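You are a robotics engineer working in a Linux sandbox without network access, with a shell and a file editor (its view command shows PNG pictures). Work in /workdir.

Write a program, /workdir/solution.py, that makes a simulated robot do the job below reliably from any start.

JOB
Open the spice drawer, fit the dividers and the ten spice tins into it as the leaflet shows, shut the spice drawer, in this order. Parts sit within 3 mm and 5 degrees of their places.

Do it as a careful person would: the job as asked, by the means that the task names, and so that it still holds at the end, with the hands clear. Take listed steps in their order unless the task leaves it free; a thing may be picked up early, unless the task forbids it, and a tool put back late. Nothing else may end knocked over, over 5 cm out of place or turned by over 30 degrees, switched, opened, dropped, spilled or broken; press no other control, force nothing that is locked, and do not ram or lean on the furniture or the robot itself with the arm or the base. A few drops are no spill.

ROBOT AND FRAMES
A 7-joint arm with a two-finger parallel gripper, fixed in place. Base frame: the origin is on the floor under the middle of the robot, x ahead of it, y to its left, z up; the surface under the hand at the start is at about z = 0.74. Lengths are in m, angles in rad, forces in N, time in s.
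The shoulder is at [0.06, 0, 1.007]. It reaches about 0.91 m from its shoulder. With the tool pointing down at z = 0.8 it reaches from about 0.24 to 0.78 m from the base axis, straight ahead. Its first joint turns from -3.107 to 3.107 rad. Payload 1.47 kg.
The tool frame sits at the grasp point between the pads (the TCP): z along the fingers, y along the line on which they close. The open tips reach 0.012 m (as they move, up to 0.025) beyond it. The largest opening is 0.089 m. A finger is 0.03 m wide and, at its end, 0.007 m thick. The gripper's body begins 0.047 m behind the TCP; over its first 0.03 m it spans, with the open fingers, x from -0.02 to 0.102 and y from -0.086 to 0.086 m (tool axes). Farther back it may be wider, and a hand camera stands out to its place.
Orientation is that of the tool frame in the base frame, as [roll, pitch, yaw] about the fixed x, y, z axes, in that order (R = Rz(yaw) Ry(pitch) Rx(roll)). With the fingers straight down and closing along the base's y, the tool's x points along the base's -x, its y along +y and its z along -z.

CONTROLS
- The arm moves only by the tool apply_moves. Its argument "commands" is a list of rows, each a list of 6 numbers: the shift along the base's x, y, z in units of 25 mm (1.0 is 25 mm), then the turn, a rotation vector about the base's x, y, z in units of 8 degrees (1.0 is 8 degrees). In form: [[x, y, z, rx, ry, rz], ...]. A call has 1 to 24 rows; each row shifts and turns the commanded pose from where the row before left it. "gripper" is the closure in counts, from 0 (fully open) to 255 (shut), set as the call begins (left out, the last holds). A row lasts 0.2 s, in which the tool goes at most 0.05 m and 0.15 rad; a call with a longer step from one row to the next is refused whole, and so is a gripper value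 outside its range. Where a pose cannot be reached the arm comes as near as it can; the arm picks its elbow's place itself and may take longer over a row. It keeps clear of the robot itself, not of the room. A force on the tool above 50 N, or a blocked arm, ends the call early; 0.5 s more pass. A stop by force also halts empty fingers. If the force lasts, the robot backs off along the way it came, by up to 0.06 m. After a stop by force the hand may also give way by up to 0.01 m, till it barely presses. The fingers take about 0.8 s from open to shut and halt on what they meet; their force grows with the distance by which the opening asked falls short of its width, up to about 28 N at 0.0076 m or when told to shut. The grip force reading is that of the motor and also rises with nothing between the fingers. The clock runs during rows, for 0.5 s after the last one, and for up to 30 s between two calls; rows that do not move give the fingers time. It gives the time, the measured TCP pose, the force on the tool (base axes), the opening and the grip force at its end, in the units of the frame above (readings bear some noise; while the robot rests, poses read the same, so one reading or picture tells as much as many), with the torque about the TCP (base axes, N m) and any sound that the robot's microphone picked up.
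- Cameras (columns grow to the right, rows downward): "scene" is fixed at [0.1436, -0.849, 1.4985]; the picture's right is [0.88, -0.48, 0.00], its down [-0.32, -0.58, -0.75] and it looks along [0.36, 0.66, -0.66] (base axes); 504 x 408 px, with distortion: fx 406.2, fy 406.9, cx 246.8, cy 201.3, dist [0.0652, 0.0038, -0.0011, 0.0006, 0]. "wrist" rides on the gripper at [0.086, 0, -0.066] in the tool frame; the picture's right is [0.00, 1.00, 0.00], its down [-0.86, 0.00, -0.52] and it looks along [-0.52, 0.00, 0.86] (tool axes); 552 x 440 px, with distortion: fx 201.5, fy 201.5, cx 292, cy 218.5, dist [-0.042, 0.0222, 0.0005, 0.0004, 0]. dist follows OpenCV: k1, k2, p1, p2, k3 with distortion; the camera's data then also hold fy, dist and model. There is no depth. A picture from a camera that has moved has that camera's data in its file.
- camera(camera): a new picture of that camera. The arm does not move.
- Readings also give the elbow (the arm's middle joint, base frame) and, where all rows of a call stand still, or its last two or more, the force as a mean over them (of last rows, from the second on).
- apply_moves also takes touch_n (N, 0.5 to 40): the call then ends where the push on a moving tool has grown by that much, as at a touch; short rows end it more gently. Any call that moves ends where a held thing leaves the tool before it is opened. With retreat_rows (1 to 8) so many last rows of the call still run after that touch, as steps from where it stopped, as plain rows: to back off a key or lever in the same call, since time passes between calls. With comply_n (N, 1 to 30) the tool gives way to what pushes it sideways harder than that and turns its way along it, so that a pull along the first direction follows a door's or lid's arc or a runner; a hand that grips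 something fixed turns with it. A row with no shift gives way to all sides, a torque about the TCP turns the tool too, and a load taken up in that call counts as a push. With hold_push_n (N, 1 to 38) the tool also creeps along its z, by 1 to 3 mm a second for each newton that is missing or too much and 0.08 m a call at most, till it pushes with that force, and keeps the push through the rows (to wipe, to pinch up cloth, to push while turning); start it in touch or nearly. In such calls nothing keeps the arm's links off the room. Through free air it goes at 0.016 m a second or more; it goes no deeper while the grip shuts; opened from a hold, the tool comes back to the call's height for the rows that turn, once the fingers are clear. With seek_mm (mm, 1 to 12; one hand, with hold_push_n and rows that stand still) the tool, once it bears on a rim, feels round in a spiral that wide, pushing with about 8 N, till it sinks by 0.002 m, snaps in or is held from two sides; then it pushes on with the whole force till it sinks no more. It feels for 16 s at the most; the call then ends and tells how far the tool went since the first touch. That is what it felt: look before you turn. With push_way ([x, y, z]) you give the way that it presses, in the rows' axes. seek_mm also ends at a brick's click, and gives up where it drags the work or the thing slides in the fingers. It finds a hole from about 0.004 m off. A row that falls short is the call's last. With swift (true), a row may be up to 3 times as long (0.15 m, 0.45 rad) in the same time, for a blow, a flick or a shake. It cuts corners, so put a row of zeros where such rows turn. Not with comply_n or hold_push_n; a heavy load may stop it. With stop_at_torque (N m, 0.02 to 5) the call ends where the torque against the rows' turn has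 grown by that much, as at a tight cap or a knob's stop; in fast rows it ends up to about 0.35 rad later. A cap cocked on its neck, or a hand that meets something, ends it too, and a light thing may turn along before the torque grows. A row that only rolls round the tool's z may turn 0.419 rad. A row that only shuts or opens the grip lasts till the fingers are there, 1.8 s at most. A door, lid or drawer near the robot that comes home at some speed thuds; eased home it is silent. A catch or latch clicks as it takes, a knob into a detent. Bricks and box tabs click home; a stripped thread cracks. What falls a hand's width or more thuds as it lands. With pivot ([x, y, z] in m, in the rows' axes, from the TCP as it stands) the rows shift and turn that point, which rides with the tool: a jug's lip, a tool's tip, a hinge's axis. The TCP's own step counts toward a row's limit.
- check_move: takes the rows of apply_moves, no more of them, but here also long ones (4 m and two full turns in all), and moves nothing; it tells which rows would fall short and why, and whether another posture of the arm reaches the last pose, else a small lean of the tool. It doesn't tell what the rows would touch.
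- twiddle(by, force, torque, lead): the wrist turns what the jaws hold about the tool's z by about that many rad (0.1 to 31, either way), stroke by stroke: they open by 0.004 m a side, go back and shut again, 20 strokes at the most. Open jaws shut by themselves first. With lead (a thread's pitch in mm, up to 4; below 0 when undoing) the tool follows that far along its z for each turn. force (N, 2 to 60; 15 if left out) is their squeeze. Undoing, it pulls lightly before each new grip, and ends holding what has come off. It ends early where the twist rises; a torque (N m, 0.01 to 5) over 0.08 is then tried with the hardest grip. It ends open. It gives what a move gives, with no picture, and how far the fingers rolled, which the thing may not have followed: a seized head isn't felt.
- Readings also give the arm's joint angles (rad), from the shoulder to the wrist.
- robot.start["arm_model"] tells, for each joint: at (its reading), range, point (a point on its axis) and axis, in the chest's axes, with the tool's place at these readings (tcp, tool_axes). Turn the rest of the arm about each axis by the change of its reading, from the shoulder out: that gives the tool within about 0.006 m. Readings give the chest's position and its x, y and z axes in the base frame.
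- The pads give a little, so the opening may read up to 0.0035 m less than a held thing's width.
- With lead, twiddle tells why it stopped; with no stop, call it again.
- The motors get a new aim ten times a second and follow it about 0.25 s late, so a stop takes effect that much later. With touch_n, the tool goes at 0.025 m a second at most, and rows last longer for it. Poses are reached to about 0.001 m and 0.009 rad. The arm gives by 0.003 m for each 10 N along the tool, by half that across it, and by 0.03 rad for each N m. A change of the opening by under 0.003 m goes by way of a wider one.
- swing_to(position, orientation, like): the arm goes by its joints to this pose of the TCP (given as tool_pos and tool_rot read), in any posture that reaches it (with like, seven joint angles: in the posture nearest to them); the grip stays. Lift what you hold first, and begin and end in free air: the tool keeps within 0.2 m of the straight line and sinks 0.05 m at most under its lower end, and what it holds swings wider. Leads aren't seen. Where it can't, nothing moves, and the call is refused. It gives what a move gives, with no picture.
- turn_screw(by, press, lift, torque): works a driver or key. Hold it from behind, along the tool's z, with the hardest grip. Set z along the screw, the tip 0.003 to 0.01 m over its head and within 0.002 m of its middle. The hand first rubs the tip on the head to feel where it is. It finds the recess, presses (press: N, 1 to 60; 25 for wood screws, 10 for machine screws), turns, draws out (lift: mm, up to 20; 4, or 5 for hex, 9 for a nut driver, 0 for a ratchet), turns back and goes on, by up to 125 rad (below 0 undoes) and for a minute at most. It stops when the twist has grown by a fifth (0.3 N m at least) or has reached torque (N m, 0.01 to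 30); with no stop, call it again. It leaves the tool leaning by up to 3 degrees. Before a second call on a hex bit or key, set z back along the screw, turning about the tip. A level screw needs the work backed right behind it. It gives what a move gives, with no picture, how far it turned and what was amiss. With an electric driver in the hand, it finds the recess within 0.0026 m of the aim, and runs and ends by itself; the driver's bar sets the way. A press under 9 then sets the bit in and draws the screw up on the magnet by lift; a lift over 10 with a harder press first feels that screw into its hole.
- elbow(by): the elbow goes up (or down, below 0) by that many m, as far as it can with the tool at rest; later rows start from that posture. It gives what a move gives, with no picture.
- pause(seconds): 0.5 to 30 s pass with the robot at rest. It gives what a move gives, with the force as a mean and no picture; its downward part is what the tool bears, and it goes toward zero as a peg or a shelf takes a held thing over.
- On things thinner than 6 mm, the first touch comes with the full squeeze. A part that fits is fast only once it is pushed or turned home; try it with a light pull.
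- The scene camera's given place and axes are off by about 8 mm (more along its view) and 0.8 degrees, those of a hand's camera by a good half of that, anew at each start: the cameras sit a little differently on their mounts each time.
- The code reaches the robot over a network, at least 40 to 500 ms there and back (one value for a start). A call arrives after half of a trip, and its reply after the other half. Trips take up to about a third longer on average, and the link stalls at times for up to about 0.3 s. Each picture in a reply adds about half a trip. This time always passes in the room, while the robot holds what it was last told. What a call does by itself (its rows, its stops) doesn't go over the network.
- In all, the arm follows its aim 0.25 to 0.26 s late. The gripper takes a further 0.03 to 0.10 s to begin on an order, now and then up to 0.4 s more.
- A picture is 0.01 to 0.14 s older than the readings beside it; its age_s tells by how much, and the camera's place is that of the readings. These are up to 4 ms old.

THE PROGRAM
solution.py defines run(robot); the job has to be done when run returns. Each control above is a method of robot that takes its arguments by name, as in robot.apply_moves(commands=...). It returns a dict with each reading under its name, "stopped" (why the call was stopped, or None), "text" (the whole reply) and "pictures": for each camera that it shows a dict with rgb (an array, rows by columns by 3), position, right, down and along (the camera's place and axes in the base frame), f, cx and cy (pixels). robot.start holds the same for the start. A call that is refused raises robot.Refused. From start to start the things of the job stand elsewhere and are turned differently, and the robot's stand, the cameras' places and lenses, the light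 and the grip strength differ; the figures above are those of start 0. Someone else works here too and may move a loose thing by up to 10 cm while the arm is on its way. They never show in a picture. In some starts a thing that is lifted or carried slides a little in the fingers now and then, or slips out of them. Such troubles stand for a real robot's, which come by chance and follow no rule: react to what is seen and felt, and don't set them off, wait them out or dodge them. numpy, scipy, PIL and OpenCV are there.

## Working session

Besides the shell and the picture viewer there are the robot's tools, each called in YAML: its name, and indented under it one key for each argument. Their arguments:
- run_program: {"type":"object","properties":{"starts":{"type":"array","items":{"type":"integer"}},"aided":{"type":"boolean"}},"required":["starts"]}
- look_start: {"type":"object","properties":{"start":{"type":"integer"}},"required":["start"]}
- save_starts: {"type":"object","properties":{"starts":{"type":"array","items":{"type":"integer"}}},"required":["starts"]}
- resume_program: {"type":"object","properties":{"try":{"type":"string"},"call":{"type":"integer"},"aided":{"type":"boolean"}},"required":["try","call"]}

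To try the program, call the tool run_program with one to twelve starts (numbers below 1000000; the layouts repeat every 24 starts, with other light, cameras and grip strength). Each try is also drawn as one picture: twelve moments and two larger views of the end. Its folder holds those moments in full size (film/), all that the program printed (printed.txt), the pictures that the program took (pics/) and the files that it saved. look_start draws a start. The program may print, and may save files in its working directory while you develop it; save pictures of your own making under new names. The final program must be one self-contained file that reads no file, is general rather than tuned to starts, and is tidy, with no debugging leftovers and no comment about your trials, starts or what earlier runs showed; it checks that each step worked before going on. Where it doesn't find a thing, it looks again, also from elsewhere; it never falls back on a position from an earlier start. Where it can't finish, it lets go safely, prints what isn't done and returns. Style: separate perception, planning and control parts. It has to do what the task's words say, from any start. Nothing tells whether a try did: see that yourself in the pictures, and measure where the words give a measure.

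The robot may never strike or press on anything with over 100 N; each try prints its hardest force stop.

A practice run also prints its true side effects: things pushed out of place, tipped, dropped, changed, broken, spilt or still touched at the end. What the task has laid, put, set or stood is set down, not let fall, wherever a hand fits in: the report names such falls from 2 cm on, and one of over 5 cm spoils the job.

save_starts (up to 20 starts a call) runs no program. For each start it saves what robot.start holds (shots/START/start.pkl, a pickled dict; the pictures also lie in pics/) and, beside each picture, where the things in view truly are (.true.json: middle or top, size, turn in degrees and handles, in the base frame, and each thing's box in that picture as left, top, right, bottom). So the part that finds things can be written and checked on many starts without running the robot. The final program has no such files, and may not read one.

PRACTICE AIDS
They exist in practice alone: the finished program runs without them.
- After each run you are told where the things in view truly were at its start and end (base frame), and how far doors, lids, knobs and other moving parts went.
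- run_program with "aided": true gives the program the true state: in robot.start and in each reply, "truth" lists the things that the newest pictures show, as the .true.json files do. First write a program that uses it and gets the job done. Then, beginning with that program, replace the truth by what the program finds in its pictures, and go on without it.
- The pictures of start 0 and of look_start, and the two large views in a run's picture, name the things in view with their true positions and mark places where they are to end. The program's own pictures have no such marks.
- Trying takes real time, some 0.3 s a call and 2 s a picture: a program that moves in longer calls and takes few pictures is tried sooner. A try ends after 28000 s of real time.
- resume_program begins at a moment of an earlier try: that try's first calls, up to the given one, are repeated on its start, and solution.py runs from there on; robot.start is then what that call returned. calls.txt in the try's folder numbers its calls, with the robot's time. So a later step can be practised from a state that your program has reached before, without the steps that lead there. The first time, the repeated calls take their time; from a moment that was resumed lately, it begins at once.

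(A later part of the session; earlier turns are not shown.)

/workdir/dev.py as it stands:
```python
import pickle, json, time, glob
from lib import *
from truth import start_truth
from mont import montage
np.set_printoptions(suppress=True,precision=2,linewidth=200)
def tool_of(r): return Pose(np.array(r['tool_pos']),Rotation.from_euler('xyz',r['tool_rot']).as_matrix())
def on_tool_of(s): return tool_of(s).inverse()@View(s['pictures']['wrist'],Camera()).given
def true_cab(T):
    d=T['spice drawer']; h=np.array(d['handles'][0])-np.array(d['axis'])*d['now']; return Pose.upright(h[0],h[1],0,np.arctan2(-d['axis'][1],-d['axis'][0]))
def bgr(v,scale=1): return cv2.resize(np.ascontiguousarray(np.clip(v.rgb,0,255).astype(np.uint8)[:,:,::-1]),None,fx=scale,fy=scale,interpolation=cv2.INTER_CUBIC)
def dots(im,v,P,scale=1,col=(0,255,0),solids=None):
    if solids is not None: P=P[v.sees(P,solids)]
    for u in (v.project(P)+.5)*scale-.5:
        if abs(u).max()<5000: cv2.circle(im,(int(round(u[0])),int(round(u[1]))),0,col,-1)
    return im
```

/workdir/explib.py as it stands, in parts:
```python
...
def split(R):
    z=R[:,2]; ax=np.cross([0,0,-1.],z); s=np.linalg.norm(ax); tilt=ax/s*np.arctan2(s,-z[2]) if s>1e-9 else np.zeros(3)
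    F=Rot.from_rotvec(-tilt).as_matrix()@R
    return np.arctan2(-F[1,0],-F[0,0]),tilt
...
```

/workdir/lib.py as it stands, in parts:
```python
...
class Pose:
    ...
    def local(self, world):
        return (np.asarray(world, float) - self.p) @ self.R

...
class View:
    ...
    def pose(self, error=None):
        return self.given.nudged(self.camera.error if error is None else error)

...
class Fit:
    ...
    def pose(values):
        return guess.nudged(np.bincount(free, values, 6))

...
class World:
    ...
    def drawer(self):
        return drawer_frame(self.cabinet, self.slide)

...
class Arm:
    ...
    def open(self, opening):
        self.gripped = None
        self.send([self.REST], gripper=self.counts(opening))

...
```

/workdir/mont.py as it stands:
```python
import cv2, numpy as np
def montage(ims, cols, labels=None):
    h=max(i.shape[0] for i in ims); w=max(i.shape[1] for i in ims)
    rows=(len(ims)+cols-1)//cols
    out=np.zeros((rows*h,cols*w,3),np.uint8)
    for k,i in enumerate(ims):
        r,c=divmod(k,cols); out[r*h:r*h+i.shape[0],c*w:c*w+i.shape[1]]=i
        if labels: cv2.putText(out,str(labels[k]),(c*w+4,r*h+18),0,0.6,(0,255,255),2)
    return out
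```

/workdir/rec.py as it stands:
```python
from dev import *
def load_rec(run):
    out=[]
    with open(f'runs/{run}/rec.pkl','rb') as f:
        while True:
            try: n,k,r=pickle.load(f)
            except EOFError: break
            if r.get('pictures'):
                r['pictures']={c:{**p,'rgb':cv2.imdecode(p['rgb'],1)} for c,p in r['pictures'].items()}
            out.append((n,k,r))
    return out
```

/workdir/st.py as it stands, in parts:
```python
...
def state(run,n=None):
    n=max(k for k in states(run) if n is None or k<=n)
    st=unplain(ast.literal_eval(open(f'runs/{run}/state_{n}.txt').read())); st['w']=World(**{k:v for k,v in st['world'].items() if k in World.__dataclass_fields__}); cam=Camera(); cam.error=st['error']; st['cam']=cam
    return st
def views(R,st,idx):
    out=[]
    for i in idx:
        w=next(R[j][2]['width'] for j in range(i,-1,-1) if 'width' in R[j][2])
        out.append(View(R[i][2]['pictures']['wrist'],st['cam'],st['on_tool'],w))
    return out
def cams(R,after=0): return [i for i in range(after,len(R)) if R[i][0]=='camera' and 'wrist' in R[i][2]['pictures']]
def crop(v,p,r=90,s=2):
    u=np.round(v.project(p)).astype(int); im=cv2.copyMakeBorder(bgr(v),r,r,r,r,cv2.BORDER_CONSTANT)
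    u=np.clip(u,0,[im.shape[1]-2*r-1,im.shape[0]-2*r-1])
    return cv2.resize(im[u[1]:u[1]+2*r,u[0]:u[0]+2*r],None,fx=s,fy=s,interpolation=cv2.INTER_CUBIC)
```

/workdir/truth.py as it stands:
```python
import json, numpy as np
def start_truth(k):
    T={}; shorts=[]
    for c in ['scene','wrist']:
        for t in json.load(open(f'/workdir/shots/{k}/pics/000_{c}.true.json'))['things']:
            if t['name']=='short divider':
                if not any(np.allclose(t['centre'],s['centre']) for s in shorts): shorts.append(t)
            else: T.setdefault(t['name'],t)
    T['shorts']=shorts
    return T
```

```bash
cd /workdir && cat src/a_base.py
```

```text
"""Open the spice drawer, fit its dividers and ten tins as the leaflet shows, and shut it.

The file has five parts: measures of the parts, geometry, perception, planning and control, and
then the job that ties them together. Lengths are in m, angles in rad and forces in N.
"""
from copy import copy
from dataclasses import dataclass, field, replace
from functools import lru_cache, partial, reduce
from itertools import product

import cv2
import numpy as np
from scipy import ndimage
from scipy.optimize import linear_sum_assignment
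from scipy.spatial.transform import Rotation

# ======================================================================================
# Measures of the parts
# ======================================================================================
# The cabinet's frame has its origin under the middle of the shut drawer's handle, x into the
# cabinet, y to the left and z as in the base frame.

TABLE_Z = 0.74
TABLE_X, TABLE_Y = (-0.265, 0.43), (-0.635, 0.63)
CABINET_X, CABINET_HALF, CABINET_TOP, BOARD = (0.040, 0.252), 0.2053, 0.854, 0.014
HANDLE_Z, HANDLE_HALF, HANDLE_RADIUS = 0.798, 0.129, 0.007
PANEL_X, PANEL_HALF, PANEL_Z = (0.0424, 0.0579), 0.1897, (0.747, 0.838)
TRAY_X, TRAY_HALF, TRAY_FLOOR, TRAY_TOP = (0.063, 0.186), 0.1575, 0.762, 0.8085
BACK_WALL, SIDE_WALL = 0.008, 0.0095
TRAY_MIDDLE = sum(TRAY_X) / 2
TRAVEL = 0.175
GUIDE_PITCH = 0.0642
LEAFLET_FOOT, LEAFLET_Y, LEAFLET_LEAN, LEAFLET_HEIGHT = 0.165, (0.22, 0.65), 0.546, 0.31
PLAN_PITCH = 0.0234

LONG, SHORT, THICK, HIGH, NOTCH = 0.313, 0.121, 0.006, 0.040, 0.009
RACK_HALF, RACK_FLOOR, RACK_TOP, RACK_PITCH, RIB_PAIR = (0.055, 0.103), 0.748, 0.760, 0.042, 0.018
TIN_RADIUS, BODY_RADIUS, TIN_HEIGHT, LID_HEIGHT = 0.023, 0.0221, 0.060, 0.014

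# Lid colours, as red, green and blue relative to the table's.
TIN_COLOURS = {
    "paprika": (0.85, 0.27, 0.27), "basil": (0.39, 0.65, 0.43), "salt": (1.11, 1.17, 1.25),
    "sumac": (0.51, 0.36, 0.80), "curry": (1.08, 0.96, 0.28), "poppy seed": (0.29, 0.47, 0.91),
    "turmeric": (1.08, 0.59, 0.30), "pepper": (0.28, 0.29, 0.33), "mint": (0.34, 0.73, 0.82),
    "cinnamon": (0.55, 0.40, 0.32),
}
GREY_TINS = ("salt", "pepper")

SHOULDER = np.array([0.06, 0.0, 1.007])
UPPER_ARM, FOREARM, WRIST_OFFSET, WRIST_TO_TCP = 0.2977, 0.3512, 0.076, 0.2467
FULL_OPENING = 0.089
BODY_RIM = (0.042, 0.0, -0.047)     # where the gripper's body cuts off the wrist camera's sight

# ======================================================================================
# Geometry
# ======================================================================================

X, Y, Z = np.eye(3)


def wrap(angle):
    return (angle + np.pi) % (2 * np.pi) - np.pi


def turn(vector):
    """The rotation matrix of a rotation vector."""
    return cv2.Rodrigues(np.asarray(vector, float))[0]


def turn_vector(matrix):
    return Rotation.from_matrix(matrix).as_rotvec()


def unit(v):
    return v / (np.linalg.norm(v, axis=-1, keepdims=True) + 1e-12)


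def turn_onto(start, goal):
    """The rotation vector of the shortest turn from one direction to another."""
    axis = np.cross(start, goal)
    return unit(axis) * np.arctan2(np.linalg.norm(axis), start @ goal)


def heading(angle):
    return np.array([np.cos(angle), np.sin(angle), 0.0])


def bearing(point):
    """The direction in which the shoulder sees a point."""
    return np.arctan2(point[1] - SHOULDER[1], point[0] - SHOULDER[0])


@dataclass(frozen=True, eq=False)
class Pose:
    """A place p and axes R (as columns)."""
    p: np.ndarray
    R: np.ndarray

    @staticmethod
    def upright(x, y, z=0.0, yaw=0.0):
        return Pose(np.array([x, y, z], float), turn(yaw * Z))

    @property
    def yaw(self):
        return np.arctan2(self.R[1, 0], self.R[0, 0])

    def __matmul__(self, other):
        return Pose(self.p + self.R @ other.p, self.R @ other.R)

    def inverse(self):
        return Pose(-self.R.T @ self.p, self.R.T)

    def world(self, local):
        return np.asarray(local, float) @ self.R.T + self.p

    def local(self, world):
        return (np.asarray(world, float) - self.p) @ self.R

    def shifted(self, by):
        return Pose(self.p + by, self.R)

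    def at_height(self, z):
        return self.shifted((z - self.p[2]) * Z)

    def nudged(self, step):
        """Shifted by step[:3] and turned by step[3:], both in its own axes."""
        return self @ Pose(np.asarray(step[:3], float), turn(step[3:]))


def backed_off(tool, by):
    return tool.shifted(-by * tool.R[:, 2])


def hand_pose(point, yaw, lean=0.0, way=None):
    """The tool at a point, its camera facing along yaw, its fingers leant towards way."""
    way = bearing(point) if way is None else way
    down = turn(yaw * Z) @ np.diag([-1.0, 1.0, -1.0])
    return Pose(np.asarray(point, float), turn(lean * heading(way - np.pi / 2)) @ down)


class Box:
    def __init__(self, pose, half):
        self.pose, self.half = pose, np.asarray(half, float)

    @staticmethod
    def between(frame, low, high):
        low, high = np.minimum(low, high), np.maximum(low, high)
        return Box(Pose(frame.world((low + high) / 2), frame.R), (high - low) / 2)

    def excess(self, points):
        return np.abs(self.pose.local(points)) - self.half

    def distance(self, points):
        """Signed distance of points from the surface."""
        over = self.excess(points)
        return np.linalg.norm(np.maximum(over, 0), axis=-1) + np.minimum(over.max(-1), 0)

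    def crossing(self, start, ways, half):
        """The part of each ray start + t * way that runs inside, as first and last t."""
        a, b = (-half - start) / (ways + 1e-12), (half - start) / (ways + 1e-12)
        return reduce(np.maximum, np.minimum(a, b).T), reduce(np.minimum, np.maximum(a, b).T)

    def depth(self, eye, rays):
        """How far each ray runs till it meets the surface."""
        first, last = self.crossing(self.pose.local(eye), rays @ self.pose.R, self.half)
        return np.where((first < last) & (first > 0), first, np.inf)

    def hides(self, eye, points, skin=0.0005):
        start = self.pose.local(eye)
        first, last = self.crossing(start, self.pose.local(points) - start, self.half - skin)
        return (first < last) & (first < 1) & (last > 0)

    def shifted(self, by):
        return type(self)(self.pose.shifted(by), self.half)

    def corners(self):
        return self.pose.world(self.half * np.array(list(product((-1, 1), repeat=3))))

    def surface(self, step=0.01):
        ticks = [np.linspace(-h, h, int(2 * h / step) + 2) for h in self.half]
        grid = np.array(list(product(*ticks)))
        return self.pose.world(grid[(np.abs(grid) >= self.half - 1e-9).any(1)])


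class Cylinder(Box):
    """Round about its pose's z; half is (radius, radius, half height)."""

    def excess(self, points):
        q = self.pose.local(points)
        return np.stack([np.hypot(q[..., 0], q[..., 1]), np.abs(q[..., 2])], -1) - self.half[1:]

    def crossing(self, start, ways, half):
        first, last = super().crossing(start, ways, half)
        a, b = (ways[:, :2] ** 2).sum(1) + 1e-12, ways[:, :2] @ start[:2]
        root = np.sqrt(np.maximum(b * b - a * (start[:2] @ start[:2] - half[0] ** 2), 0))
        return np.maximum(first, (-b - root) / a), np.minimum(last, (-b + root) / a)

    def surface(self, step=0.01):
        return self.pose.world([self.half * (np.cos(a), np.sin(a), z)
                                for a in np.arange(16) * np.pi / 8 for z in np.linspace(-1, 1, int(2 * self.half[2] / step) + 2)])


def clearance(points, solids):
    """How far each point is from the nearest of the solids."""
    return reduce(np.minimum, (solid.distance(points) for solid in solids), np.inf)


def tin_solid(pose):
    return Cylinder(pose, (TIN_RADIUS, TIN_RADIUS, TIN_HEIGHT / 2))


def divider_solid(pose, length):
    return Box(pose, (length / 2, THICK / 2, HIGH / 2))


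def tip_reach(opening):
    """How far the fingertips stand out beyond the TCP; they swing on a parallelogram."""
    return np.sqrt(0.055 ** 2 - (opening / 2 - 0.009) ** 2) - 0.030


def finger_solids(tool, opening):
    """Boxes that enclose the pads, the fingers' backs, their joints and their links."""
    gap, tip = opening / 2, tip_reach(opening)
    spans = [((-0.015, gap, tip - 0.014), (0.015, gap + 0.007, tip)),
             ((-0.015, gap, tip - 0.056), (0.015, gap + 0.014, tip - 0.014)),
             ((-0.018, gap + 0.005, tip - 0.056), (0.018, gap + 0.023, tip - 0.038)),
             ((-0.018, gap * 0.6 + 0.005, -0.060), (0.018, gap + 0.033, tip - 0.050)),
             ((-0.018, gap * 0.6 + 0.005, -0.075), (0.018, gap * 0.6 + 0.060, tip - 0.060))]
    return [Box.between(tool, np.multiply(low, (1, s, 1)), np.multiply(high, (1, s, 1))) for low, high in spans for s in (-1, 1)]


def hand_solids(tool, opening):
    """The fingers, the gripper's body and its camera."""
    spans = [((-0.022, -0.062, -0.080), (0.022, 0.062, -0.047)),
             ((-0.040, -0.060, -0.150), (0.040, 0.060, -0.077)),
             ((0.020, -0.030, -0.095), (0.103, 0.030, -0.047))]
    return finger_solids(tool, opening) + [Box.between(tool, np.array(low), np.array(high)) for low, high in spans]


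def drawer_frame(cabinet, slide):
    return cabinet.shifted(-slide * cabinet.R[:, 0])


def furniture_solids(cabinet, slide):
    """The cabinet, and the drawer's handle, front panel, floor and walls."""
    drawer, outer = drawer_frame(cabinet, slide), TRAY_HALF + SIDE_WALL
    back, r = TRAY_X[1] + BACK_WALL, HANDLE_RADIUS
    spans = [((-r, -HANDLE_HALF - r, HANDLE_Z - r), (r, HANDLE_HALF + r, HANDLE_Z + r)),
             ((PANEL_X[0], -PANEL_HALF, PANEL_Z[0]), (PANEL_X[1], PANEL_HALF, PANEL_Z[1])),
             ((PANEL_X[1], -outer, PANEL_Z[0]), (back, outer, TRAY_FLOOR)),
             ((PANEL_X[1], -outer, TRAY_FLOOR), (TRAY_X[0], outer, TRAY_TOP)),
             ((TRAY_X[1], -outer, TRAY_FLOOR), (back, outer, TRAY_TOP))]
    for s in (-1, 1):
        spans += [((PANEL_X[1], s * TRAY_HALF, TRAY_FLOOR), (back, s * outer, TRAY_TOP)),
                  ((0, s * HANDLE_HALF - r, HANDLE_Z - r), (PANEL_X[0], s * HANDLE_HALF + r, HANDLE_Z + r))]
    case = Box.between(cabinet, np.array([CABINET_X[0], -CABINET_HALF, TABLE_Z]),
                       np.array([CABINET_X[1], CABINET_HALF, CABINET_TOP]))
    return [case] + [Box.between(drawer, np.array(low), np.array(high)) for low, high in spans]


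def table_solid(cabinet):
    return Box.between(cabinet, np.array([TABLE_X[0], TABLE_Y[0], TABLE_Z - 0.03]), np.array([TABLE_X[1], TABLE_Y[1], TABLE_Z]))


def leaflet_frame(cabinet):
    """x runs to the reader's right and y down the sheet, from the middle of its foot."""
    down = -np.array([np.sin(LEAFLET_LEAN), 0, np.cos(LEAFLET_LEAN)])
    return cabinet @ Pose(np.array([LEAFLET_FOOT, np.mean(LEAFLET_Y), TABLE_Z]),
                          np.column_stack([-Y, down, np.cross(-Y, down)]))


def divider_places(drawer):
    """Where the long divider and the four short ones belong, with their lengths."""
    z = TRAY_FLOOR + HIGH / 2
    places = [(drawer @ Pose.upright(TRAY_MIDDLE, 0, z, np.pi / 2), LONG)]
    return places + [(drawer @ Pose.upright(TRAY_MIDDLE, (1.5 - k) * GUIDE_PITCH, z, np.pi), SHORT) for k in range(4)]


def cell_place(drawer, cell):
    """The middle of a tin in its cell; cells count from the left, the back row first."""
    row, column = divmod(cell, 5)
    from_middle = (TRAY_X[1] - TRAY_MIDDLE + THICK / 2) / 2
    return drawer @ Pose.upright(TRAY_MIDDLE + from_middle * (1 - 2 * row), (2 - column) * GUIDE_PITCH,
                                 TRAY_FLOOR + TIN_HEIGHT / 2, np.pi)


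def rack_slot(rack, index):
    """The middle of a divider in one of the rack's five slots; the rack's x runs along them."""
    return rack @ Pose.upright(0, (index - 2) * RACK_PITCH, RACK_FLOOR + HIGH / 2)


def rack_solid(rack):
    return Box.between(rack, np.array([-RACK_HALF[0], -RACK_HALF[1], TABLE_Z]), np.array([*RACK_HALF, RACK_TOP]))
```

```bash
cd /workdir && sed -n 318,392p src/e_job.py; echo ------; grep -n "def turn_up" -A32 src_013/e_job.py; grep -n "def ledge_grasp" -B12 -A16 src_013/c_plan.py; grep -n "JUT" src_013/c_plan.py
```

```text
            if world.slide < 0.002:
                return
        raise Unfinished("the drawer did not shut")

    # ---- The dividers ----

    def take_standing(self, planned, expected, length, view, without=()):
        """Grip an upright divider that the view shows near its expected pose; gives its pose in the tool's frame, or None."""
        arm, world = self.arm, self.world
        pose, fit = fit_standing_divider([wood_view(view, world.white)], expected, length, world.hiders(without))
        if fit.support < 0.7 or np.linalg.norm(pose.p - expected.p) > 0.008 or abs(wrap(pose.yaw - expected.yaw)) > 0.1:
            return None
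        if not self.take(pose @ expected.inverse() @ planned, THICK, DIVIDER_OPENING):
            return None
        return arm.pose.inverse() @ Pose.upright(*pose.p, hand_angles(arm.pose)[0])

    def take_racked(self, slot):
        """Grip a divider in the rack; one that does not stand there as it should counts as loose from then on."""
        world, expected = self.world, self.world.rack
        planned, held = racked_grasp(world, slot), None
        if planned is not None:
            self.travel(planned.shifted(HOVER * Z), DIVIDER_OPENING)
            view = self.arm.look()
            if self.spot_rack(view, expected) and np.linalg.norm(world.rack.p - expected.p) > 0.012:
                return None
            held = self.take_standing(world.rack @ expected.inverse() @ planned, rack_slot(world.rack, slot), world.racked[slot], view)
        stray = Stray(rack_slot(world.rack, slot), world.racked.pop(slot))
        if held is None:
            world.strays.append(stray)
            self.find_stray(stray)
        else:
            self.rise(0.025, self.arm.SLOW)
        return held

    def stand_divider(self, held, length):
        """Put the held divider down on the cabinet's top, minding that it may hang lower than it is thought to."""
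        arm, world = self.arm, self.world
        stray = Stray(standing_place(world, length, held), length)
        tool = stray.pose @ held.inverse()
        self.travel(tool.shifted(0.07 * Z), load=Box(held, (length / 2, THICK, HIGH / 2 + 0.04)).surface())
        for _ in range(2):
            arm.move([tool.shifted(-0.02 * Z)], 0.004, touch=7)
            if arm.pose.p[2] < tool.p[2] + 0.004:
                break
        arm.open(THICK + 0.005)
        arm.open(DIVIDER_OPENING)
        arm.move([drawn_in(backed_off(arm.aim, 0.035))], 0.005)
        world.strays.append(stray)
        if not is_standing(stray.pose):
            self.find_stray(stray)

    def turn_up(self, held, length):
        """Lay a divider that is held flat on the drawer's front and grip its upper edge; gives its pose in the tool's frame."""
        arm, world = self.arm, self.world
        self.travel((ledge_place(world, length, held) @ held.inverse()).shifted(0.025 * Z), load=divider_solid(held, length).surface())
        self.check_slide(arm.look(), [divider_solid(arm.pose @ held, length)])
        place = ledge_place(world, length, held)
        tool = place @ held.inverse()
        if not arm.move([tool.shifted(0.008 * Z)], 0.004, touch=3):
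            arm.settle(tool.shifted(0.008 * Z), 0.001)
            arm.move([tool.shifted(-0.008 * Z)], arm.CREEP, touch=3)
        arm.open(FLAT_OPENING)
        self.rise(0.03, arm.SLOW)
        (first, opening), *further = ledge_grasps(world, place)
        self.travel(backed_off(first, 0.04), opening)
        if not arm.move([first], 0.004, touch=3):
            arm.settle(first, 0.001)
            for tool, opening in further:
                arm.move([tool], 0.003, opening=opening)
            if arm.squeeze(THICK):
                self.rise(0.03, arm.SLOW)
                return Pose((tip_reach(THICK) - LEDGE_GRIP + HIGH / 2) * Z, np.diag([-1.0, 1.0, -1.0]))
            arm.open(DIVIDER_OPENING)
        arm.move([backed_off(arm.aim, 0.04)], arm.SLOW)
        raise Slipped
------
309:    def turn_up(self, held, length):
310-        """Lay a divider that is held flat on the drawer's front and grip its upper edge; gives its pose in the tool's frame."""
311-        arm, world = self.arm, self.world
312-        place = ledge_place(world, length, held)
313-        tool = place @ held.inverse()
314-        self.travel(tool.shifted(0.025 * Z), load=divider_solid(held, length).surface())
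315-        arm.move([tool.shifted(0.008 * Z)], 0.004, touch=3)
316-        arm.settle(tool.at_height(arm.pose.p[2]), 0.001)
317-        arm.move([arm.aim.at_height(tool.p[2] - 0.008)], arm.CREEP, touch=3)
318-        arm.open(FLAT_OPENING)
319-        self.rise(0.03, arm.SLOW)
320-        grasp = ledge_grasp(world, place)
321-        self.travel(grasp.nudged((0, 0, -0.04, 0, 0, 0)))
322-        arm.move([grasp], 0.004, touch=3)
323-        arm.settle(grasp, 0.001)
324-        if not arm.squeeze(THICK):
325-            arm.open(FLAT_OPENING)
326-            arm.move([grasp.nudged((0, 0, -0.04, 0, 0, 0))], arm.SLOW)
327-            raise Slipped
328-        self.rise(0.03, arm.SLOW)
329-        return Pose((tip_reach(THICK) - 0.01 + HIGH / 2) * Z, np.diag([-1.0, 1.0, -1.0]))
330-
331-    def take_fallen(self, stray, grasp, width, opening):
332-        """Pick up a divider that lies or leans, and stand it up."""
333-        arm, world = self.arm, self.world
334-        before = grasp.nudged((0, 0, -0.05, 0, 0, 0))
335-        self.travel(before, opening)
336-        votes = wood_silhouette(arm.look(), world.white, world.backdrop([stray])).votes_for(divider_solid(stray.pose, stray.length))
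337-        if votes.sum() > 0.3 * np.abs(votes).sum():
338-            arm.move([grasp.nudged((0, 0, -0.012, 0, 0, 0))], arm.SLOW, touch=3)
339-            arm.settle(grasp.nudged((0, 0, -0.012, 0, 0, 0)), 0.001, tries=3)
340-            arm.move([grasp.nudged((0, 0, 0.008 if width == HIGH else 0, 0, 0, 0))], 0.003, touch=3)
341-            if grasp.local(arm.pose.p)[2] > (0 if width == HIGH else -0.006) and arm.squeeze(width):
357-def abreast(cabinet, limit):
358-    """The y in the cabinet's frame that is nearest to the robot, within a limit."""
359-    return float(np.clip(cabinet.local(SHOULDER)[1], -limit, limit))
360-
361-
362-def ledge_place(world, length, held):
363-    """A divider that is held flat, laid along the top of the drawer's front with its upper edge jutting over the tray."""
364-    normal = -np.sign(held.R[2, 1]) * Z
365-    middle = (PANEL_X[1] + 0.016 - HIGH / 2, abreast(world.cabinet, PANEL_HALF - length / 2), PANEL_Z[1] + THICK / 2)
366-    return world.drawer @ Pose(np.array(middle), np.column_stack([np.cross(normal, X), normal, X]))
367-
368-
369:def ledge_grasp(world, place):
370-    """The tool that reaches back over the tray for that jutting edge; as it shuts, it tips the divider up."""
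371-    corner = world.drawer.world((PANEL_X[0], world.drawer.local(place.p)[1], PANEL_Z[1]))
372-    tools = [hand_pose(corner, world.cabinet.yaw + side * np.pi / 2, np.radians(55), world.cabinet.yaw + np.pi) for side in (1, -1)]
373-    tool = min(tools, key=lambda tool: abs(twist(tool)))
374-    return tool.nudged((0, np.sign(tool.R[2, 1]) * THICK / 2, -tip_reach(THICK) - 0.015, 0, 0, 0))
375-
376-
377-def standing_place(world, length, held):
378-    """A free place on the cabinet's top at which to stand a held divider, so that it can be gripped afresh."""
379-    for x in (0.065, 0.1):
380-        places = [world.cabinet @ Pose.upright(x, abreast(world.cabinet, CABINET_HALF - length / 2), CABINET_TOP + HIGH / 2, side * np.pi / 2)
381-                  for side in (1, -1)]
382-        if all(solid.distance(places[0].p) > 0.03 for solid in world.stray_solids()):
383-            break
384-    return min(places, key=lambda place: abs(twist(place @ held.inverse())))
385-
```

```bash
cd /workdir && cat dig.py st.py ed.py fin.py; ls runs | tail -20; ls exp
```

```text
import sys,re
keep=('DROP','locate_fallen','plan_grasp','plan_push','< grip_fallen','> turn_up','< turn_up','> stand_divider','< take_stray','< insert_divider','< press_home','FAILED','> fit_divider','< reach_in','> leave_slipped')
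for run in sys.argv[1:]:
    L=[l.strip() for l in open(f'runs/{run}/dev.txt') if any(k in l for k in keep)]
    print('=====',run,len(L))
    last=None; out=[]
    for l in L:
        l=re.sub(r'\s+',' ',l).replace('locate_fallen_divider','LFD').replace('locate_fallen_tin','LFT').replace('[ ','[')
        if l.startswith('> fit_divider'): out.append(l)
        elif l.startswith(('< insert_divider True','< press_home True','< reach_in True','< turn_up','< grip_fallen','< take_stray','> leave_slipped')): out[-1]+=' |'+l.split()[1][:6]
        else: out.append(l[:175])
    print('\n'.join(out[:int(__import__('os').environ.get('N',34))]))
from rec import *
import ast, os, sys
def unplain(x):
    if isinstance(x, list): return [unplain(v) for v in x]
    if isinstance(x, tuple) and x and x[0] == 'Stray': return Stray(unplain(x[1]), x[2])
    if isinstance(x, tuple) and x and x[0] == 'Pose': return Pose(np.array(x[1]), np.array(x[2]))
    if isinstance(x, tuple) and x and x[0] == 'array': return np.array(x[1])
    if isinstance(x, dict): return {k: unplain(v) for k, v in x.items()}
    return x
def states(run): return sorted(int(f[6:-4]) for f in os.listdir(f'runs/{run}') if f.startswith('state_'))
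def state(run,n=None):
    n=max(k for k in states(run) if n is None or k<=n)
    st=unplain(ast.literal_eval(open(f'runs/{run}/state_{n}.txt').read())); st['w']=World(**{k:v for k,v in st['world'].items() if k in World.__dataclass_fields__}); cam=Camera(); cam.error=st['error']; st['cam']=cam
    return st
def views(R,st,idx):
    out=[]
    for i in idx:
        w=next(R[j][2]['width'] for j in range(i,-1,-1) if 'width' in R[j][2])
        out.append(View(R[i][2]['pictures']['wrist'],st['cam'],st['on_tool'],w))
    return out
def cams(R,after=0): return [i for i in range(after,len(R)) if R[i][0]=='camera' and 'wrist' in R[i][2]['pictures']]
def crop(v,p,r=90,s=2):
    u=np.round(v.project(p)).astype(int); im=cv2.copyMakeBorder(bgr(v),r,r,r,r,cv2.BORDER_CONSTANT)
    u=np.clip(u,0,[im.shape[1]-2*r-1,im.shape[0]-2*r-1])
    return cv2.resize(im[u[1]:u[1]+2*r,u[0]:u[0]+2*r],None,fx=s,fy=s,interpolation=cv2.INTER_CUBIC)
def sub(f, old, new):
    s=open(f).read(); assert s.count(old)==1, (f, old[:80], s.count(old)); open(f,'w').write(s.replace(old,new))
def between(f, start, end, new):
    s=open(f).read(); assert s.count(start)==1, (f,start,s.count(start)); i=s.index(start); j=s.index(end,i+len(start)) if end else len(s); open(f,'w').write(s[:i]+new+s[j:])
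A,B,C,D,J='src/a_base.py','src/b_see.py','src/c_plan.py','src/d_control.py','src/e_job.py'
import sys,re,numpy as np
from lib import *
for f in sys.argv[1:]:
    L=[l for l in open(f+'/dev.txt') if l.startswith('FINAL')]
    if not L: continue
    D=Pose.upright(0,0); out=[]; names=list(TIN_COLOURS)
    for l in L[-15:]:
        m=re.match(r'FINAL (.*) \[(.*)\] (\S+) (\S+)',l); p=np.array(m[2].split(),float)
        if 'tin' in m[1]: e=p-cell_place(D,names.index(m[1][:-4])).p*1e3
        else: e=min((p-q.p*1e3 for q,_ in divider_places(D)),key=np.linalg.norm)
        out.append(f"{m[1][:3]}({e[0]:.1f},{e[1]:.1f},{e[2]:.0f};{m[3]})")
    print(f[-8:],len(L),' '.join(out))
013_start16
013_start17
013_start19
013_start2
013_start21
013_start3
013_start5
013_start7
014_start0
014_start11
014_start13
014_start15
014_start18
014_start20
014_start22
014_start23
014_start4
014_start6
014_start8
014_start9
drop.py
e1.py
e2.py
```

```bash
cd /workdir && N=22 python dig.py 014_start9 014_start20 2>&1 | cut -c1-200; cat rec.py | head -60
```

```text
===== 014_start9 41
> fit_dividers #80
> fit_divider 0 #80
DROP at [100.4 582.3 923.1] after 14 |leave_
= LFD True P[130.6 621.9 810.4]y-36.5 z-row [-0. -100. -0.] err[-0.4 -0.1 -0.6] true [(-37.0, 90, [0.808, 0.814])] (10.6s)
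= LFD True P[130.4 622. 810.3]y-36.6 z-row [0. -100. 0.] err[-0.6 -0. -0.7] true [(-37.0, 90, [0.808, 0.814])] (10.2s)
= plan_grasp w40 o56 P[107.5 639. 835.2]y143.4 in part [-28.5 -24.9 0. ] lean [0. -0. 0.] cost 0.44 (4.2s) |reach_ |grip_f
> turn_up P[-28.1 0. 16.9]y180.0 0.3130 #108 |leave_
= LFD True P[187.1 384.4 802.2]y133.8 z-row [-19.6 67.4 71.2] err[1.1 -2.6 5.2] true [(-44.0, 47, [0.74, 0.855])] (11.1s)
= LFD True P[185.3 387.2 796.5]y-44.3 z-row [26.9 -65.2 70.9] err[-0.7 0.2 -0.5] true [(-44.0, 47, [0.74, 0.855])] (10.1s)
= plan_grasp w40 o50 P[107.6 433.1 785.9]y135.7 in part [-87.3 -24.8 -4.5] lean [30.2 -44.8 0. ] cost 0.92 (7.1s) |reach_ |grip_f |leave_
= LFD True P[188.4 385.4 798. ]y-45.0 z-row [27.7 -62.6 72.9] err[0.4 -1.6 1. ] true [(-45.0, 49, [0.74, 0.854])] (9.7s)
= LFD True P[187.3 387.5 795. ]y-45.4 z-row [28.3 -69.1 66.5] err[-0.7 0.5 -2. ] true [(-45.0, 49, [0.74, 0.854])] (9.8s)
= plan_grasp w40 o56 P[260.2 292.1 850.6]y134.6 in part [129.9 -24.6 2.7] lean [14.7 -35.3 0. ] cost 1.20 (7.0s) |reach_ |grip_f
> turn_up P[129.5 -0. 17.8]y180.0 0.3130 #165 |leave_
= LFD True P[164.7 366.7 737.8]y-46.4 z-row [8.1 -47.3 87.7] err[-14.3 -14.3 -63.2] true [(-45.0, 16, [0.74, 0.862])] (9.3s)
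= LFD True P[178.5 379.9 800.9]y-44.8 z-row [26.3 -6.3 96.3] err[-0.5 -1.1 -0.1] true [(-45.0, 16, [0.74, 0.862])] (7.6s)
= LFD False P[190.7 368.9 812. ]y-44.7 z-row [29.9 -0. 95.4] err[11.7 -12.1 11. ] true [(-45.0, 16, [0.74, 0.862])] (9.2s)
= LFD False P[184.4 374.7 817.2]y-44.6 z-row [25.8 -0. 96.6] err[5.4 -6.3 16.2] true [(-45.0, 16, [0.74, 0.862])] (9.2s)
= LFD True P[177.5 379.6 799.4]y-44.4 z-row [27.5 -9.4 95.7] err[-1.5 -1.4 -1.6] true [(-45.0, 16, [0.74, 0.862])] (9.7s)
= plan_grasp w6 o20 P[212.3 349.1 839.2]y135.6 in part [55.4 0. 25.7] lean [-15.2 -7.4 0. ] cost 0.28 (4.3s) |reach_ |grip_f
> stand_divider P[55.6 0. 25.5]y-180.0 0.3130 #224 |take_s |insert |press_
> fit_divider 1 #255
===== 014_start20 42
> fit_dividers #98
> fit_divider 0 #98
DROP at [515.8 423.6 847.5] after 0 |leave_
= LFD True P[513.5 424.4 768. ]y4.3 z-row [0. -0. 100.] err[-0.5 -0.6 -0. ] true [(4.0, 0, [0.748, 0.788])] (10.2s) |take_s |insert |press_
> fit_divider 1 #133
DROP at [487.5 379.7 894.4] after 3 |leave_
= LFD True P[499.5 401.2 764.6]y3.9 z-row [0. -100. -0.] err[0.5 0.2 1.6] true [(4.0, 90, [0.76, 0.766])] (9.9s)
= plan_grasp w40 o56 P[499.5 401.2 789.4]y3.9 in part [-0. -24.9 -0. ] lean [-0. -0. 0.] cost 0.30 (2.6s) |reach_ |grip_f
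> turn_up P[-0.4 -0. 19.5]y-0.0 0.1210 #156 |turn_u
> stand_divider P[0. 0. 29.7]y180.0 0.1210 #169 |take_s |insert |press_
> fit_divider 2 #194 |insert |press_
> fit_divider 3 #212 |insert |press_
> fit_divider 4 #230
DROP at [489.8 254.4 878.1] after 1 |leave_
= LFD True P[527.3 238.6 757. ]y4.4 z-row [0.9 73.4 -68. ] err[0.3 0.6 1. ] true [(4.0, 133, [0.74, 0.771])] (7.6s)
= plan_grasp None (7.4s)
= plan_grasp w6 o20 P[449.7 256.6 778.7]y4.4 in part [-50.8 0. -32.6] lean [-47. -4. 0.] cost 2.10 (7.5s)
= plan_push w0 o0 P[598.4 258.9 785.3]y94.4 in part [72.7 10.3 -29.7] lean [0. -0. 0.] cost 11.79 [-29.9 -2.3 0. ] (28.6s) |reach_
= LFD True P[525.4 234.1 754.9]y5.0 z-row [2.2 79.7 -60.4] err[-0.6 0.1 0.9] true [(4.0, 126, [0.74, 0.768])] (8.5s)
= plan_grasp None (6.7s)
= plan_grasp w6 o14 P[444.5 254.1 774.2]y5.0 in part [-53.4 -0. -33.9] lean [-52.6 -5.5 0. ] cost 2.18 (6.3s)
= plan_push w0 o0 P[595.9 257.5 788.3]y95.0 in part [72.9 15. -32.8] lean [-2.8 -0.2 0. ] cost 11.86 [-29.9 -2.6 0. ] (19.7s) |reach_
from dev import *
def load_rec(run):
    out=[]
    with open(f'runs/{run}/rec.pkl','rb') as f:
        while True:
            try: n,k,r=pickle.load(f)
            except EOFError: break
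            if r.get('pictures'):
                r['pictures']={c:{**p,'rgb':cv2.imdecode(p['rgb'],1)} for c,p in r['pictures'].items()}
            out.append((n,k,r))
    return out
```

```bash
cd /workdir && cat dev.py; cat > t70.py <<'EOF'
from st import *
import glob
# list all grip_fallen states of run 014 with the stray's pose
for run in sorted(glob.glob('runs/014*')):
    run=run[5:]
    L=[l.strip() for l in open(f'runs/{run}/dev.txt')]
    for k,l in enumerate(L):
        if l.startswith('> grip_fallen'):
            n=int(l.split('#')[-1])
            res=[x[:40] for x in L[k+1:k+8] if x.startswith(('= plan_grasp','= plan_push'))][:1]
            if 'None' in ''.join(res): print(run,n,res)
EOF
python t70.py | awk '{print $1,$2}' | tr '\n' ' '
```

```text
import pickle, json, time, glob
from lib import *
from truth import start_truth
from mont import montage
np.set_printoptions(suppress=True,precision=2,linewidth=200)
def tool_of(r): return Pose(np.array(r['tool_pos']),Rotation.from_euler('xyz',r['tool_rot']).as_matrix())
def on_tool_of(s): return tool_of(s).inverse()@View(s['pictures']['wrist'],Camera()).given
def true_cab(T):
    d=T['spice drawer']; h=np.array(d['handles'][0])-np.array(d['axis'])*d['now']; return Pose.upright(h[0],h[1],0,np.arctan2(-d['axis'][1],-d['axis'][0]))
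def bgr(v,scale=1): return cv2.resize(np.ascontiguousarray(np.clip(v.rgb,0,255).astype(np.uint8)[:,:,::-1]),None,fx=scale,fy=scale,interpolation=cv2.INTER_CUBIC)
def dots(im,v,P,scale=1,col=(0,255,0),solids=None):
    if solids is not None: P=P[v.sees(P,solids)]
    for u in (v.project(P)+.5)*scale-.5:
        if abs(u).max()<5000: cv2.circle(im,(int(round(u[0])),int(round(u[1]))),0,col,-1)
    return im
014_start0 271 014_start0 428 014_start0 442 014_start0 513 014_start0 623 014_start0 636 014_start0 657 014_start0 696 014_start0 792 014_start13 203 014_start13 215 014_start13 228 014_start13 266 014_start13 273 014_start13 279 014_start13 285 014_start13 291 014_start13 297 014_start13 303 014_start13 321 014_start13 327 014_start13 333 014_start13 339 014_start13 345 014_start13 351 014_start13 357 014_start13 363 014_start18 165 014_start18 178 014_start18 192 014_start18 240 014_start18 253 014_start18 265 014_start18 277 014_start18 289 014_start18 302 014_start18 316 014_start18 331 014_start18 345 014_start18 359 014_start18 373 014_start18 386 014_start18 399 014_start18 411 014_start18 424 014_start18 436 014_start18 449 014_start18 462 014_start20 247 014_start20 260 014_start20 273 014_start23 323 014_start23 354 014_start23 364 014_start23 370 014_start4 297 014_start9 272 
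```

```bash
cd /workdir && cat > t71.py <<'EOF'
from st import *
cases=[('014_start0',271),('014_start0',428),('014_start13',203),('014_start18',165),('014_start18',240),('014_start20',247),('014_start23',323),('014_start4',297),('014_start9',272)]
rows=[]; keep=[]
cache={}
for run,n in cases:
    if run not in cache: cache={run:load_rec(run)}
    R=cache[run]; s=state(run,n); w=s['w']; stray=w.strays[-1]
    idx=[i for i in cams(R) if i<=n][-3:]
    V=views(R,s,idx)
    ims=[crop(v,stray.pose.p,100,1.3) for v in V]
    cv2.putText(ims[0],f'{run} {n}',(3,14),0,.5,(0,0,255),1)
    rows.append(np.hstack(ims))
    print(run,n,stray.length,w.drawer.local(stray.pose.p)*1e3,'rack',w.rack.local(stray.pose.p)*1e3,stray.pose.R[2],w.racked,len(w.strays))
rows.append(np.zeros_like(rows[0]))
cv2.imwrite('v71.png',np.hstack([np.vstack(rows[:5]),np.vstack(rows[5:])]))
EOF
python t71.py
```

```text
014_start0 271 0.313 [ 40.29  24.31 754.17] rack [ 135.92 -310.36  754.17] [ 0.22 -0.62  0.75] {0: 0.121, 1: 0.121, 2: 0.121, 3: 0.121} 1
014_start0 428 0.313 [ 41.54   5.85 785.38] rack [ 144.96 -326.5   785.38] [ 0.27 -0.1   0.96] {0: 0.121, 1: 0.121, 2: 0.121, 3: 0.121} 1
014_start13 203 0.313 [ 34.5  -35.74 796.05] rack [ -67.83 -346.4   796.05] [-0.17  0.49  0.86] {0: 0.121, 1: 0.121, 2: 0.121, 3: 0.121} 1
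014_start18 165 0.313 [ 20.88  19.64 806.49] rack [ -19.93 -305.96  806.49] [-0.  1.  0.] {0: 0.121, 1: 0.121, 2: 0.121, 3: 0.121} 1
014_start18 240 0.313 [ 14.41  21.28 806.75] rack [ -25.12 -305.11  806.75] [0.   0.99 0.15] {0: 0.121, 1: 0.121, 2: 0.121, 3: 0.121} 1
014_start20 247 0.121 [141.86 208.39 757.01] rack [  -1.2  -101.92  757.01] [ 0.01  0.73 -0.68] {} 1
014_start23 323 0.121 [  7.58  75.14 755.84] rack [-121.99 -221.46  755.84] [-0.73 -0.31  0.61] {0: 0.121} 1
014_start4 297 0.121 [ 29.76 -79.04 788.82] rack [  40.97 -395.24  788.82] [ 0.66 -0.35  0.66] {0: 0.121} 1
014_start9 272 0.121 [121.4  190.2  749.64] rack [  -1.82 -122.37  749.64] [-0.04  0.94 -0.34] {0: 0.121, 1: 0.121, 2: 0.121} 1
```

View /workdir/v71.png

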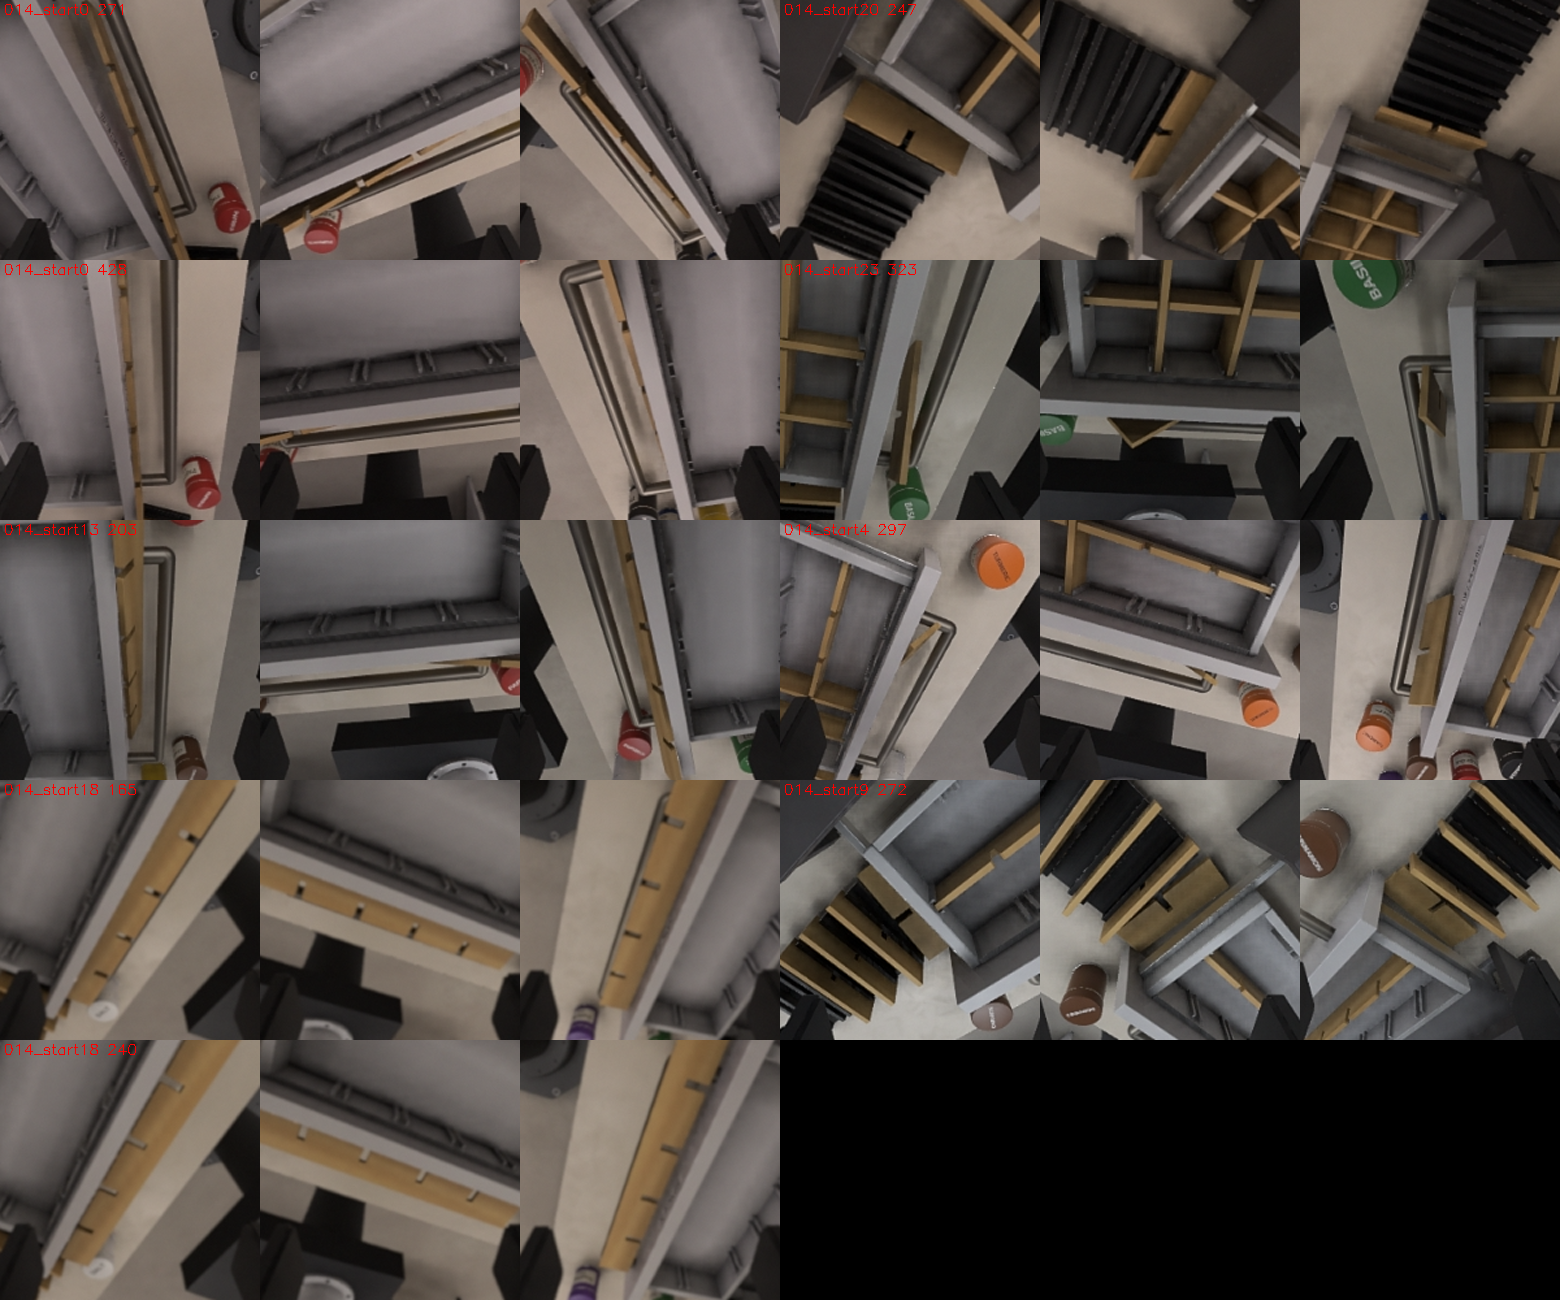

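```bash
cd /workdir && cat slips.py; timeout 500 python slips.py 2>&1 | tail -40; grep -n "#24[7-9] \|#25[0-9] " runs/014_start20/dev.txt | cut -c1-220
```

```text
from rec import *
import sys
for run in sys.argv[1:]:
    R=load_rec(run); held=None; nl=0
    for i,(n,k,r) in enumerate(R):
        if n!='apply_moves' or 'truth' not in r: continue
        tool=tool_of(r); T=[t for t in r['truth'] if 'tin' in t['name'] or 'divider' in t['name']]
        if k.get('gripper')==255:
            held=None
            if T and r['width']>0.003:
                t=min(T,key=lambda t:np.linalg.norm(tool.p-t['centre']))
                if np.linalg.norm(tool.p-t['centre'])<0.08: held=(t['name'],tool.local(t['centre']),r['time'],tool.p[2],np.array(t['centre'])); nl+=1; last=held[1]
            continue
        if 'gripper' in k: held=None
        if held:
            c=[t for t in T if t['name']==held[0]]
            if not c: continue
            t=min(c,key=lambda t:np.linalg.norm(tool.world(last)-t['centre']) if r['width']>0.002 else np.linalg.norm(held[4]-t['centre'])); q=tool.local(t['centre'])
            if np.linalg.norm(q-last)>0.0025 or r['width']<0.002:
                print(run,i,held[0],'lift#',nl,'dt %.1f'%(r['time']-held[2]),'rows',len(k['commands']),'dz %.0f'%((tool.p[2]-held[3])*1e3),'slide',(q-held[1])*1e3,'tilt',t.get('tilt'),'w',r['width'],(r['stopped'] or '')[:45], 'landed',(t['centre']-held[4])*1e3 if r['width']<0.002 else '')
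            last=q
            if r['width']<0.002: held=None
    print(run,'grips',nl)
418:            #248 t565 to [598.4 258.9 845.3] err [-0.9  0.8 -1.5] [0.1 0.1 0. ] F[0.0, 0.2, -0.2] T[0.02, -0.05, 0.01] w0.0 q3 0.32 q7 -1.07 
419:            #249 t567 to [598.4 258.9 810.3] err [-0.1 -0.7 -0.3] [0.1 0.1 0. ] F[-0.2, 0.3, -0.5] T[0.0, 0.06, 0.04] w0.0 q3 0.30 q7 -1.06 
420:            #250 t570 to [598.4 258.9 785.3] err [-0.1 -0.3  0.6] [ 0. -0.  0.] F[0.0, 1.0, -0.4] T[-0.06, 0.02, 0.0] w0.0 q3 0.29 q7 -1.05 
422:          #251 t571 to [568.5 256.6 785.3] err [24.1  1.1 -0.7] [-0.2  0.2  0.1] F[0.9, 1.0, -0.9] T[-0.03, -0.03, -0.01] w0.0 q3 0.29 q7 -1.04 STOP row 4: the force on the tool changed by
423:          #252 t572 to [597.5 258.7 785.2] err [ 0.1 -0.2  0.1] [-0.2  0.1  0.1] F[0.1, 0.1, 0.3] T[-0.05, -0.02, 0.01] w0.0 q3 0.29 q7 -1.05 
424:          #253 t574 to [597.6 258.7 845.2] err [ 0.3 -0.4  0.6] [0.  0.1 0.1] F[-0.4, -0.2, 0.0] T[0.01, 0.03, 0.04] w0.0 q3 0.32 q7 -1.07 
426:          #255 t581 to [553.9 196.2 941. ] err [-0.2 -0.   0.5] [-0.2  0.1 -0.3] F[-0.12, 0.07, -0.07] T[0.01, 0.02, -0.03] w88.8 q3 -0.01 q7 1.40 
427:          #257 t585 to [571.9 261.3 941. ] err [ 0.1 -0.3  0.8] [-0.3 -0.  -0.2] F[-0.3, -0.3, -0.5] T[0.01, -0.03, 0.03] w88.8 q3 0.20 q7 0.06 
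428:          #259 t589 to [508.6 284.9 927. ] err [-0.6  0.6  1.4] [ 0.1 -0.2  0.1] F[-0.6, -0.4, 0.2] T[-0.01, 0.01, -0.02] w88.8 q3 0.41 q7 -1.31 
```

```bash
cd /workdir && ls runs | tr '\n' ' '; timeout 550 python slips.py $(ls runs | grep -E '^(010|011|012)_') 2>&1 | grep -v "w 0.0[0-9][0-9]* *$" | grep -E "landed|grips" | cut -c1-230 | tail -60
```

```text
003_start0 004_start22 005_start22 006_start22 007_start8 008_start8 009_start46 010_start22 010_start46 011_start22 011_start46 011_start70 011_start94 012_start118 012_start24 012_start28 012_start30 012_start32 012_start33 012_start35 012_start37 012_start39 012_start42 012_start44 012_start47 013_start1 013_start10 013_start12 013_start14 013_start16 013_start17 013_start19 013_start2 013_start21 013_start3 013_start5 013_start7 014_start0 014_start11 014_start13 014_start15 014_start18 014_start20 014_start22 014_start23 014_start4 014_start6 014_start8 014_start9 010_start22 83 short divider lift# 3 dt 1.2 rows 3 dz 25 slide [-1.64 -0.41 24.76] tilt 0 w 0.0  landed [-1.  0.  0.]
010_start22 grips 3
010_start46 grips 1
011_start22 82 short divider lift# 3 dt 1.3 rows 3 dz 27 slide [-9.11 -1.55 27.39] tilt 0 w 0.0  landed [-10.   1.   0.]
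011_start22 grips 15
011_start46 205 basil tin lift# 9 dt 2.1 rows 18 dz 127 slide [  4.04  31.61 126.63] tilt 0 w 0.0 stopped in row 7: the held thing left the too landed [-27.  -1.   0.]
011_start46 221 basil tin lift# 10 dt 2.0 rows 18 dz 127 slide [ 21.58  -4.49 126.48] tilt 0 w 0.0001 stopped in row 7: the held thing left the too landed [14.  1.  0.]
011_start46 grips 16
011_start70 grips 1
011_start94 82 short divider lift# 3 dt 1.3 rows 3 dz 23 slide [-3.21 -0.06 16.5 ] tilt 4 w 0.0057  landed 
011_start94 83 short divider lift# 3 dt 2.7 rows 15 dz 75 slide [ 1.95  6.41 80.53] tilt 90 w 0.0 stopped in row 4: the held thing left the too landed [ 5. -7. -5.]
011_start94 grips 3
012_start118 grips 16
012_start24 147 short divider lift# 9 dt 5.1 rows 16 dz 103 slide [-0.49  0.69  2.56] tilt 3 w 0.0058  landed 
012_start24 318 turmeric tin lift# 20 dt 4.3 rows 18 dz 99 slide [ 0.25 -0.18  2.5 ] tilt 0 w 0.0448  landed 
012_start24 grips 23
012_start28 100 short divider lift# 6 dt 5.2 rows 14 dz 101 slide [-0.51  0.16  3.31] tilt 4 w 0.0058  landed 
012_start28 198 basil tin lift# 11 dt 5.8 rows 24 dz 99 slide [-0.19  0.43  4.  ] tilt 0 w 0.0448  landed 
012_start28 grips 19
012_start30 78 long divider lift# 4 dt 6.5 rows 20 dz 102 slide [-0.57 -0.48  2.9 ] tilt 2 w 0.006  landed 
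012_start30 179 short divider lift# 8 dt 3.7 rows 17 dz 119 slide [-37.64 -56.08 119.65] tilt 7 w 0.0002 stopped in row 8: the held thing left the too landed [-28. -48.  -1.]
012_start30 grips 8
012_start32 grips 22
012_start33 grips 5
012_start35 64 poppy seed tin lift# 5 dt 4.0 rows 15 dz 26 slide [-13.28   0.67  22.22] tilt 0 w 0.034  landed 
012_start35 99 long divider lift# 6 dt 3.3 rows 19 dz 128 slide [ -5.79 -24.65 133.6 ] tilt 90 w 0.0 stopped in row 7: the held thing left the too landed [  1. -18.  -5.]
012_start35 grips 6
012_start37 60 sumac tin lift# 4 dt 2.8 rows 24 dz 126 slide [-23.84   8.84 125.87] tilt 0 w 0.0002 stopped in row 9: the held thing left the too landed [-4. 11.  0.]
012_start37 grips 5
012_start39 68 curry tin lift# 4 dt 3.2 rows 11 dz 27 slide [-1.88  0.55  6.78] tilt 0 w 0.0448  landed 
012_start39 grips 10
012_start42 41 curry tin lift# 3 dt 3.7 rows 16 dz 127 slide [-139.84  -20.74  126.71] tilt 0 w 0.0001 stopped in row 14: the held thing left the to landed [35. 84.  0.]
012_start42 55 basil tin lift# 4 dt 2.2 rows 6 dz 26 slide [ -4.44 -15.29  25.72] tilt 0 w 0.0001  landed [ 11. -33.   0.]
012_start42 78 turmeric tin lift# 6 dt 3.6 rows 15 dz 33 slide [-10.02 -38.17  31.95] tilt 0 w 0.0002 stopped in row 13: the held thing left the to landed [-41.  15.   0.]
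012_start42 152 long divider lift# 10 dt 6.0 rows 18 dz 102 slide [-0.02 -0.52  3.5 ] tilt 0 w 0.0061  landed 
012_start42 grips 10
012_start44 grips 3
012_start47 grips 20
```

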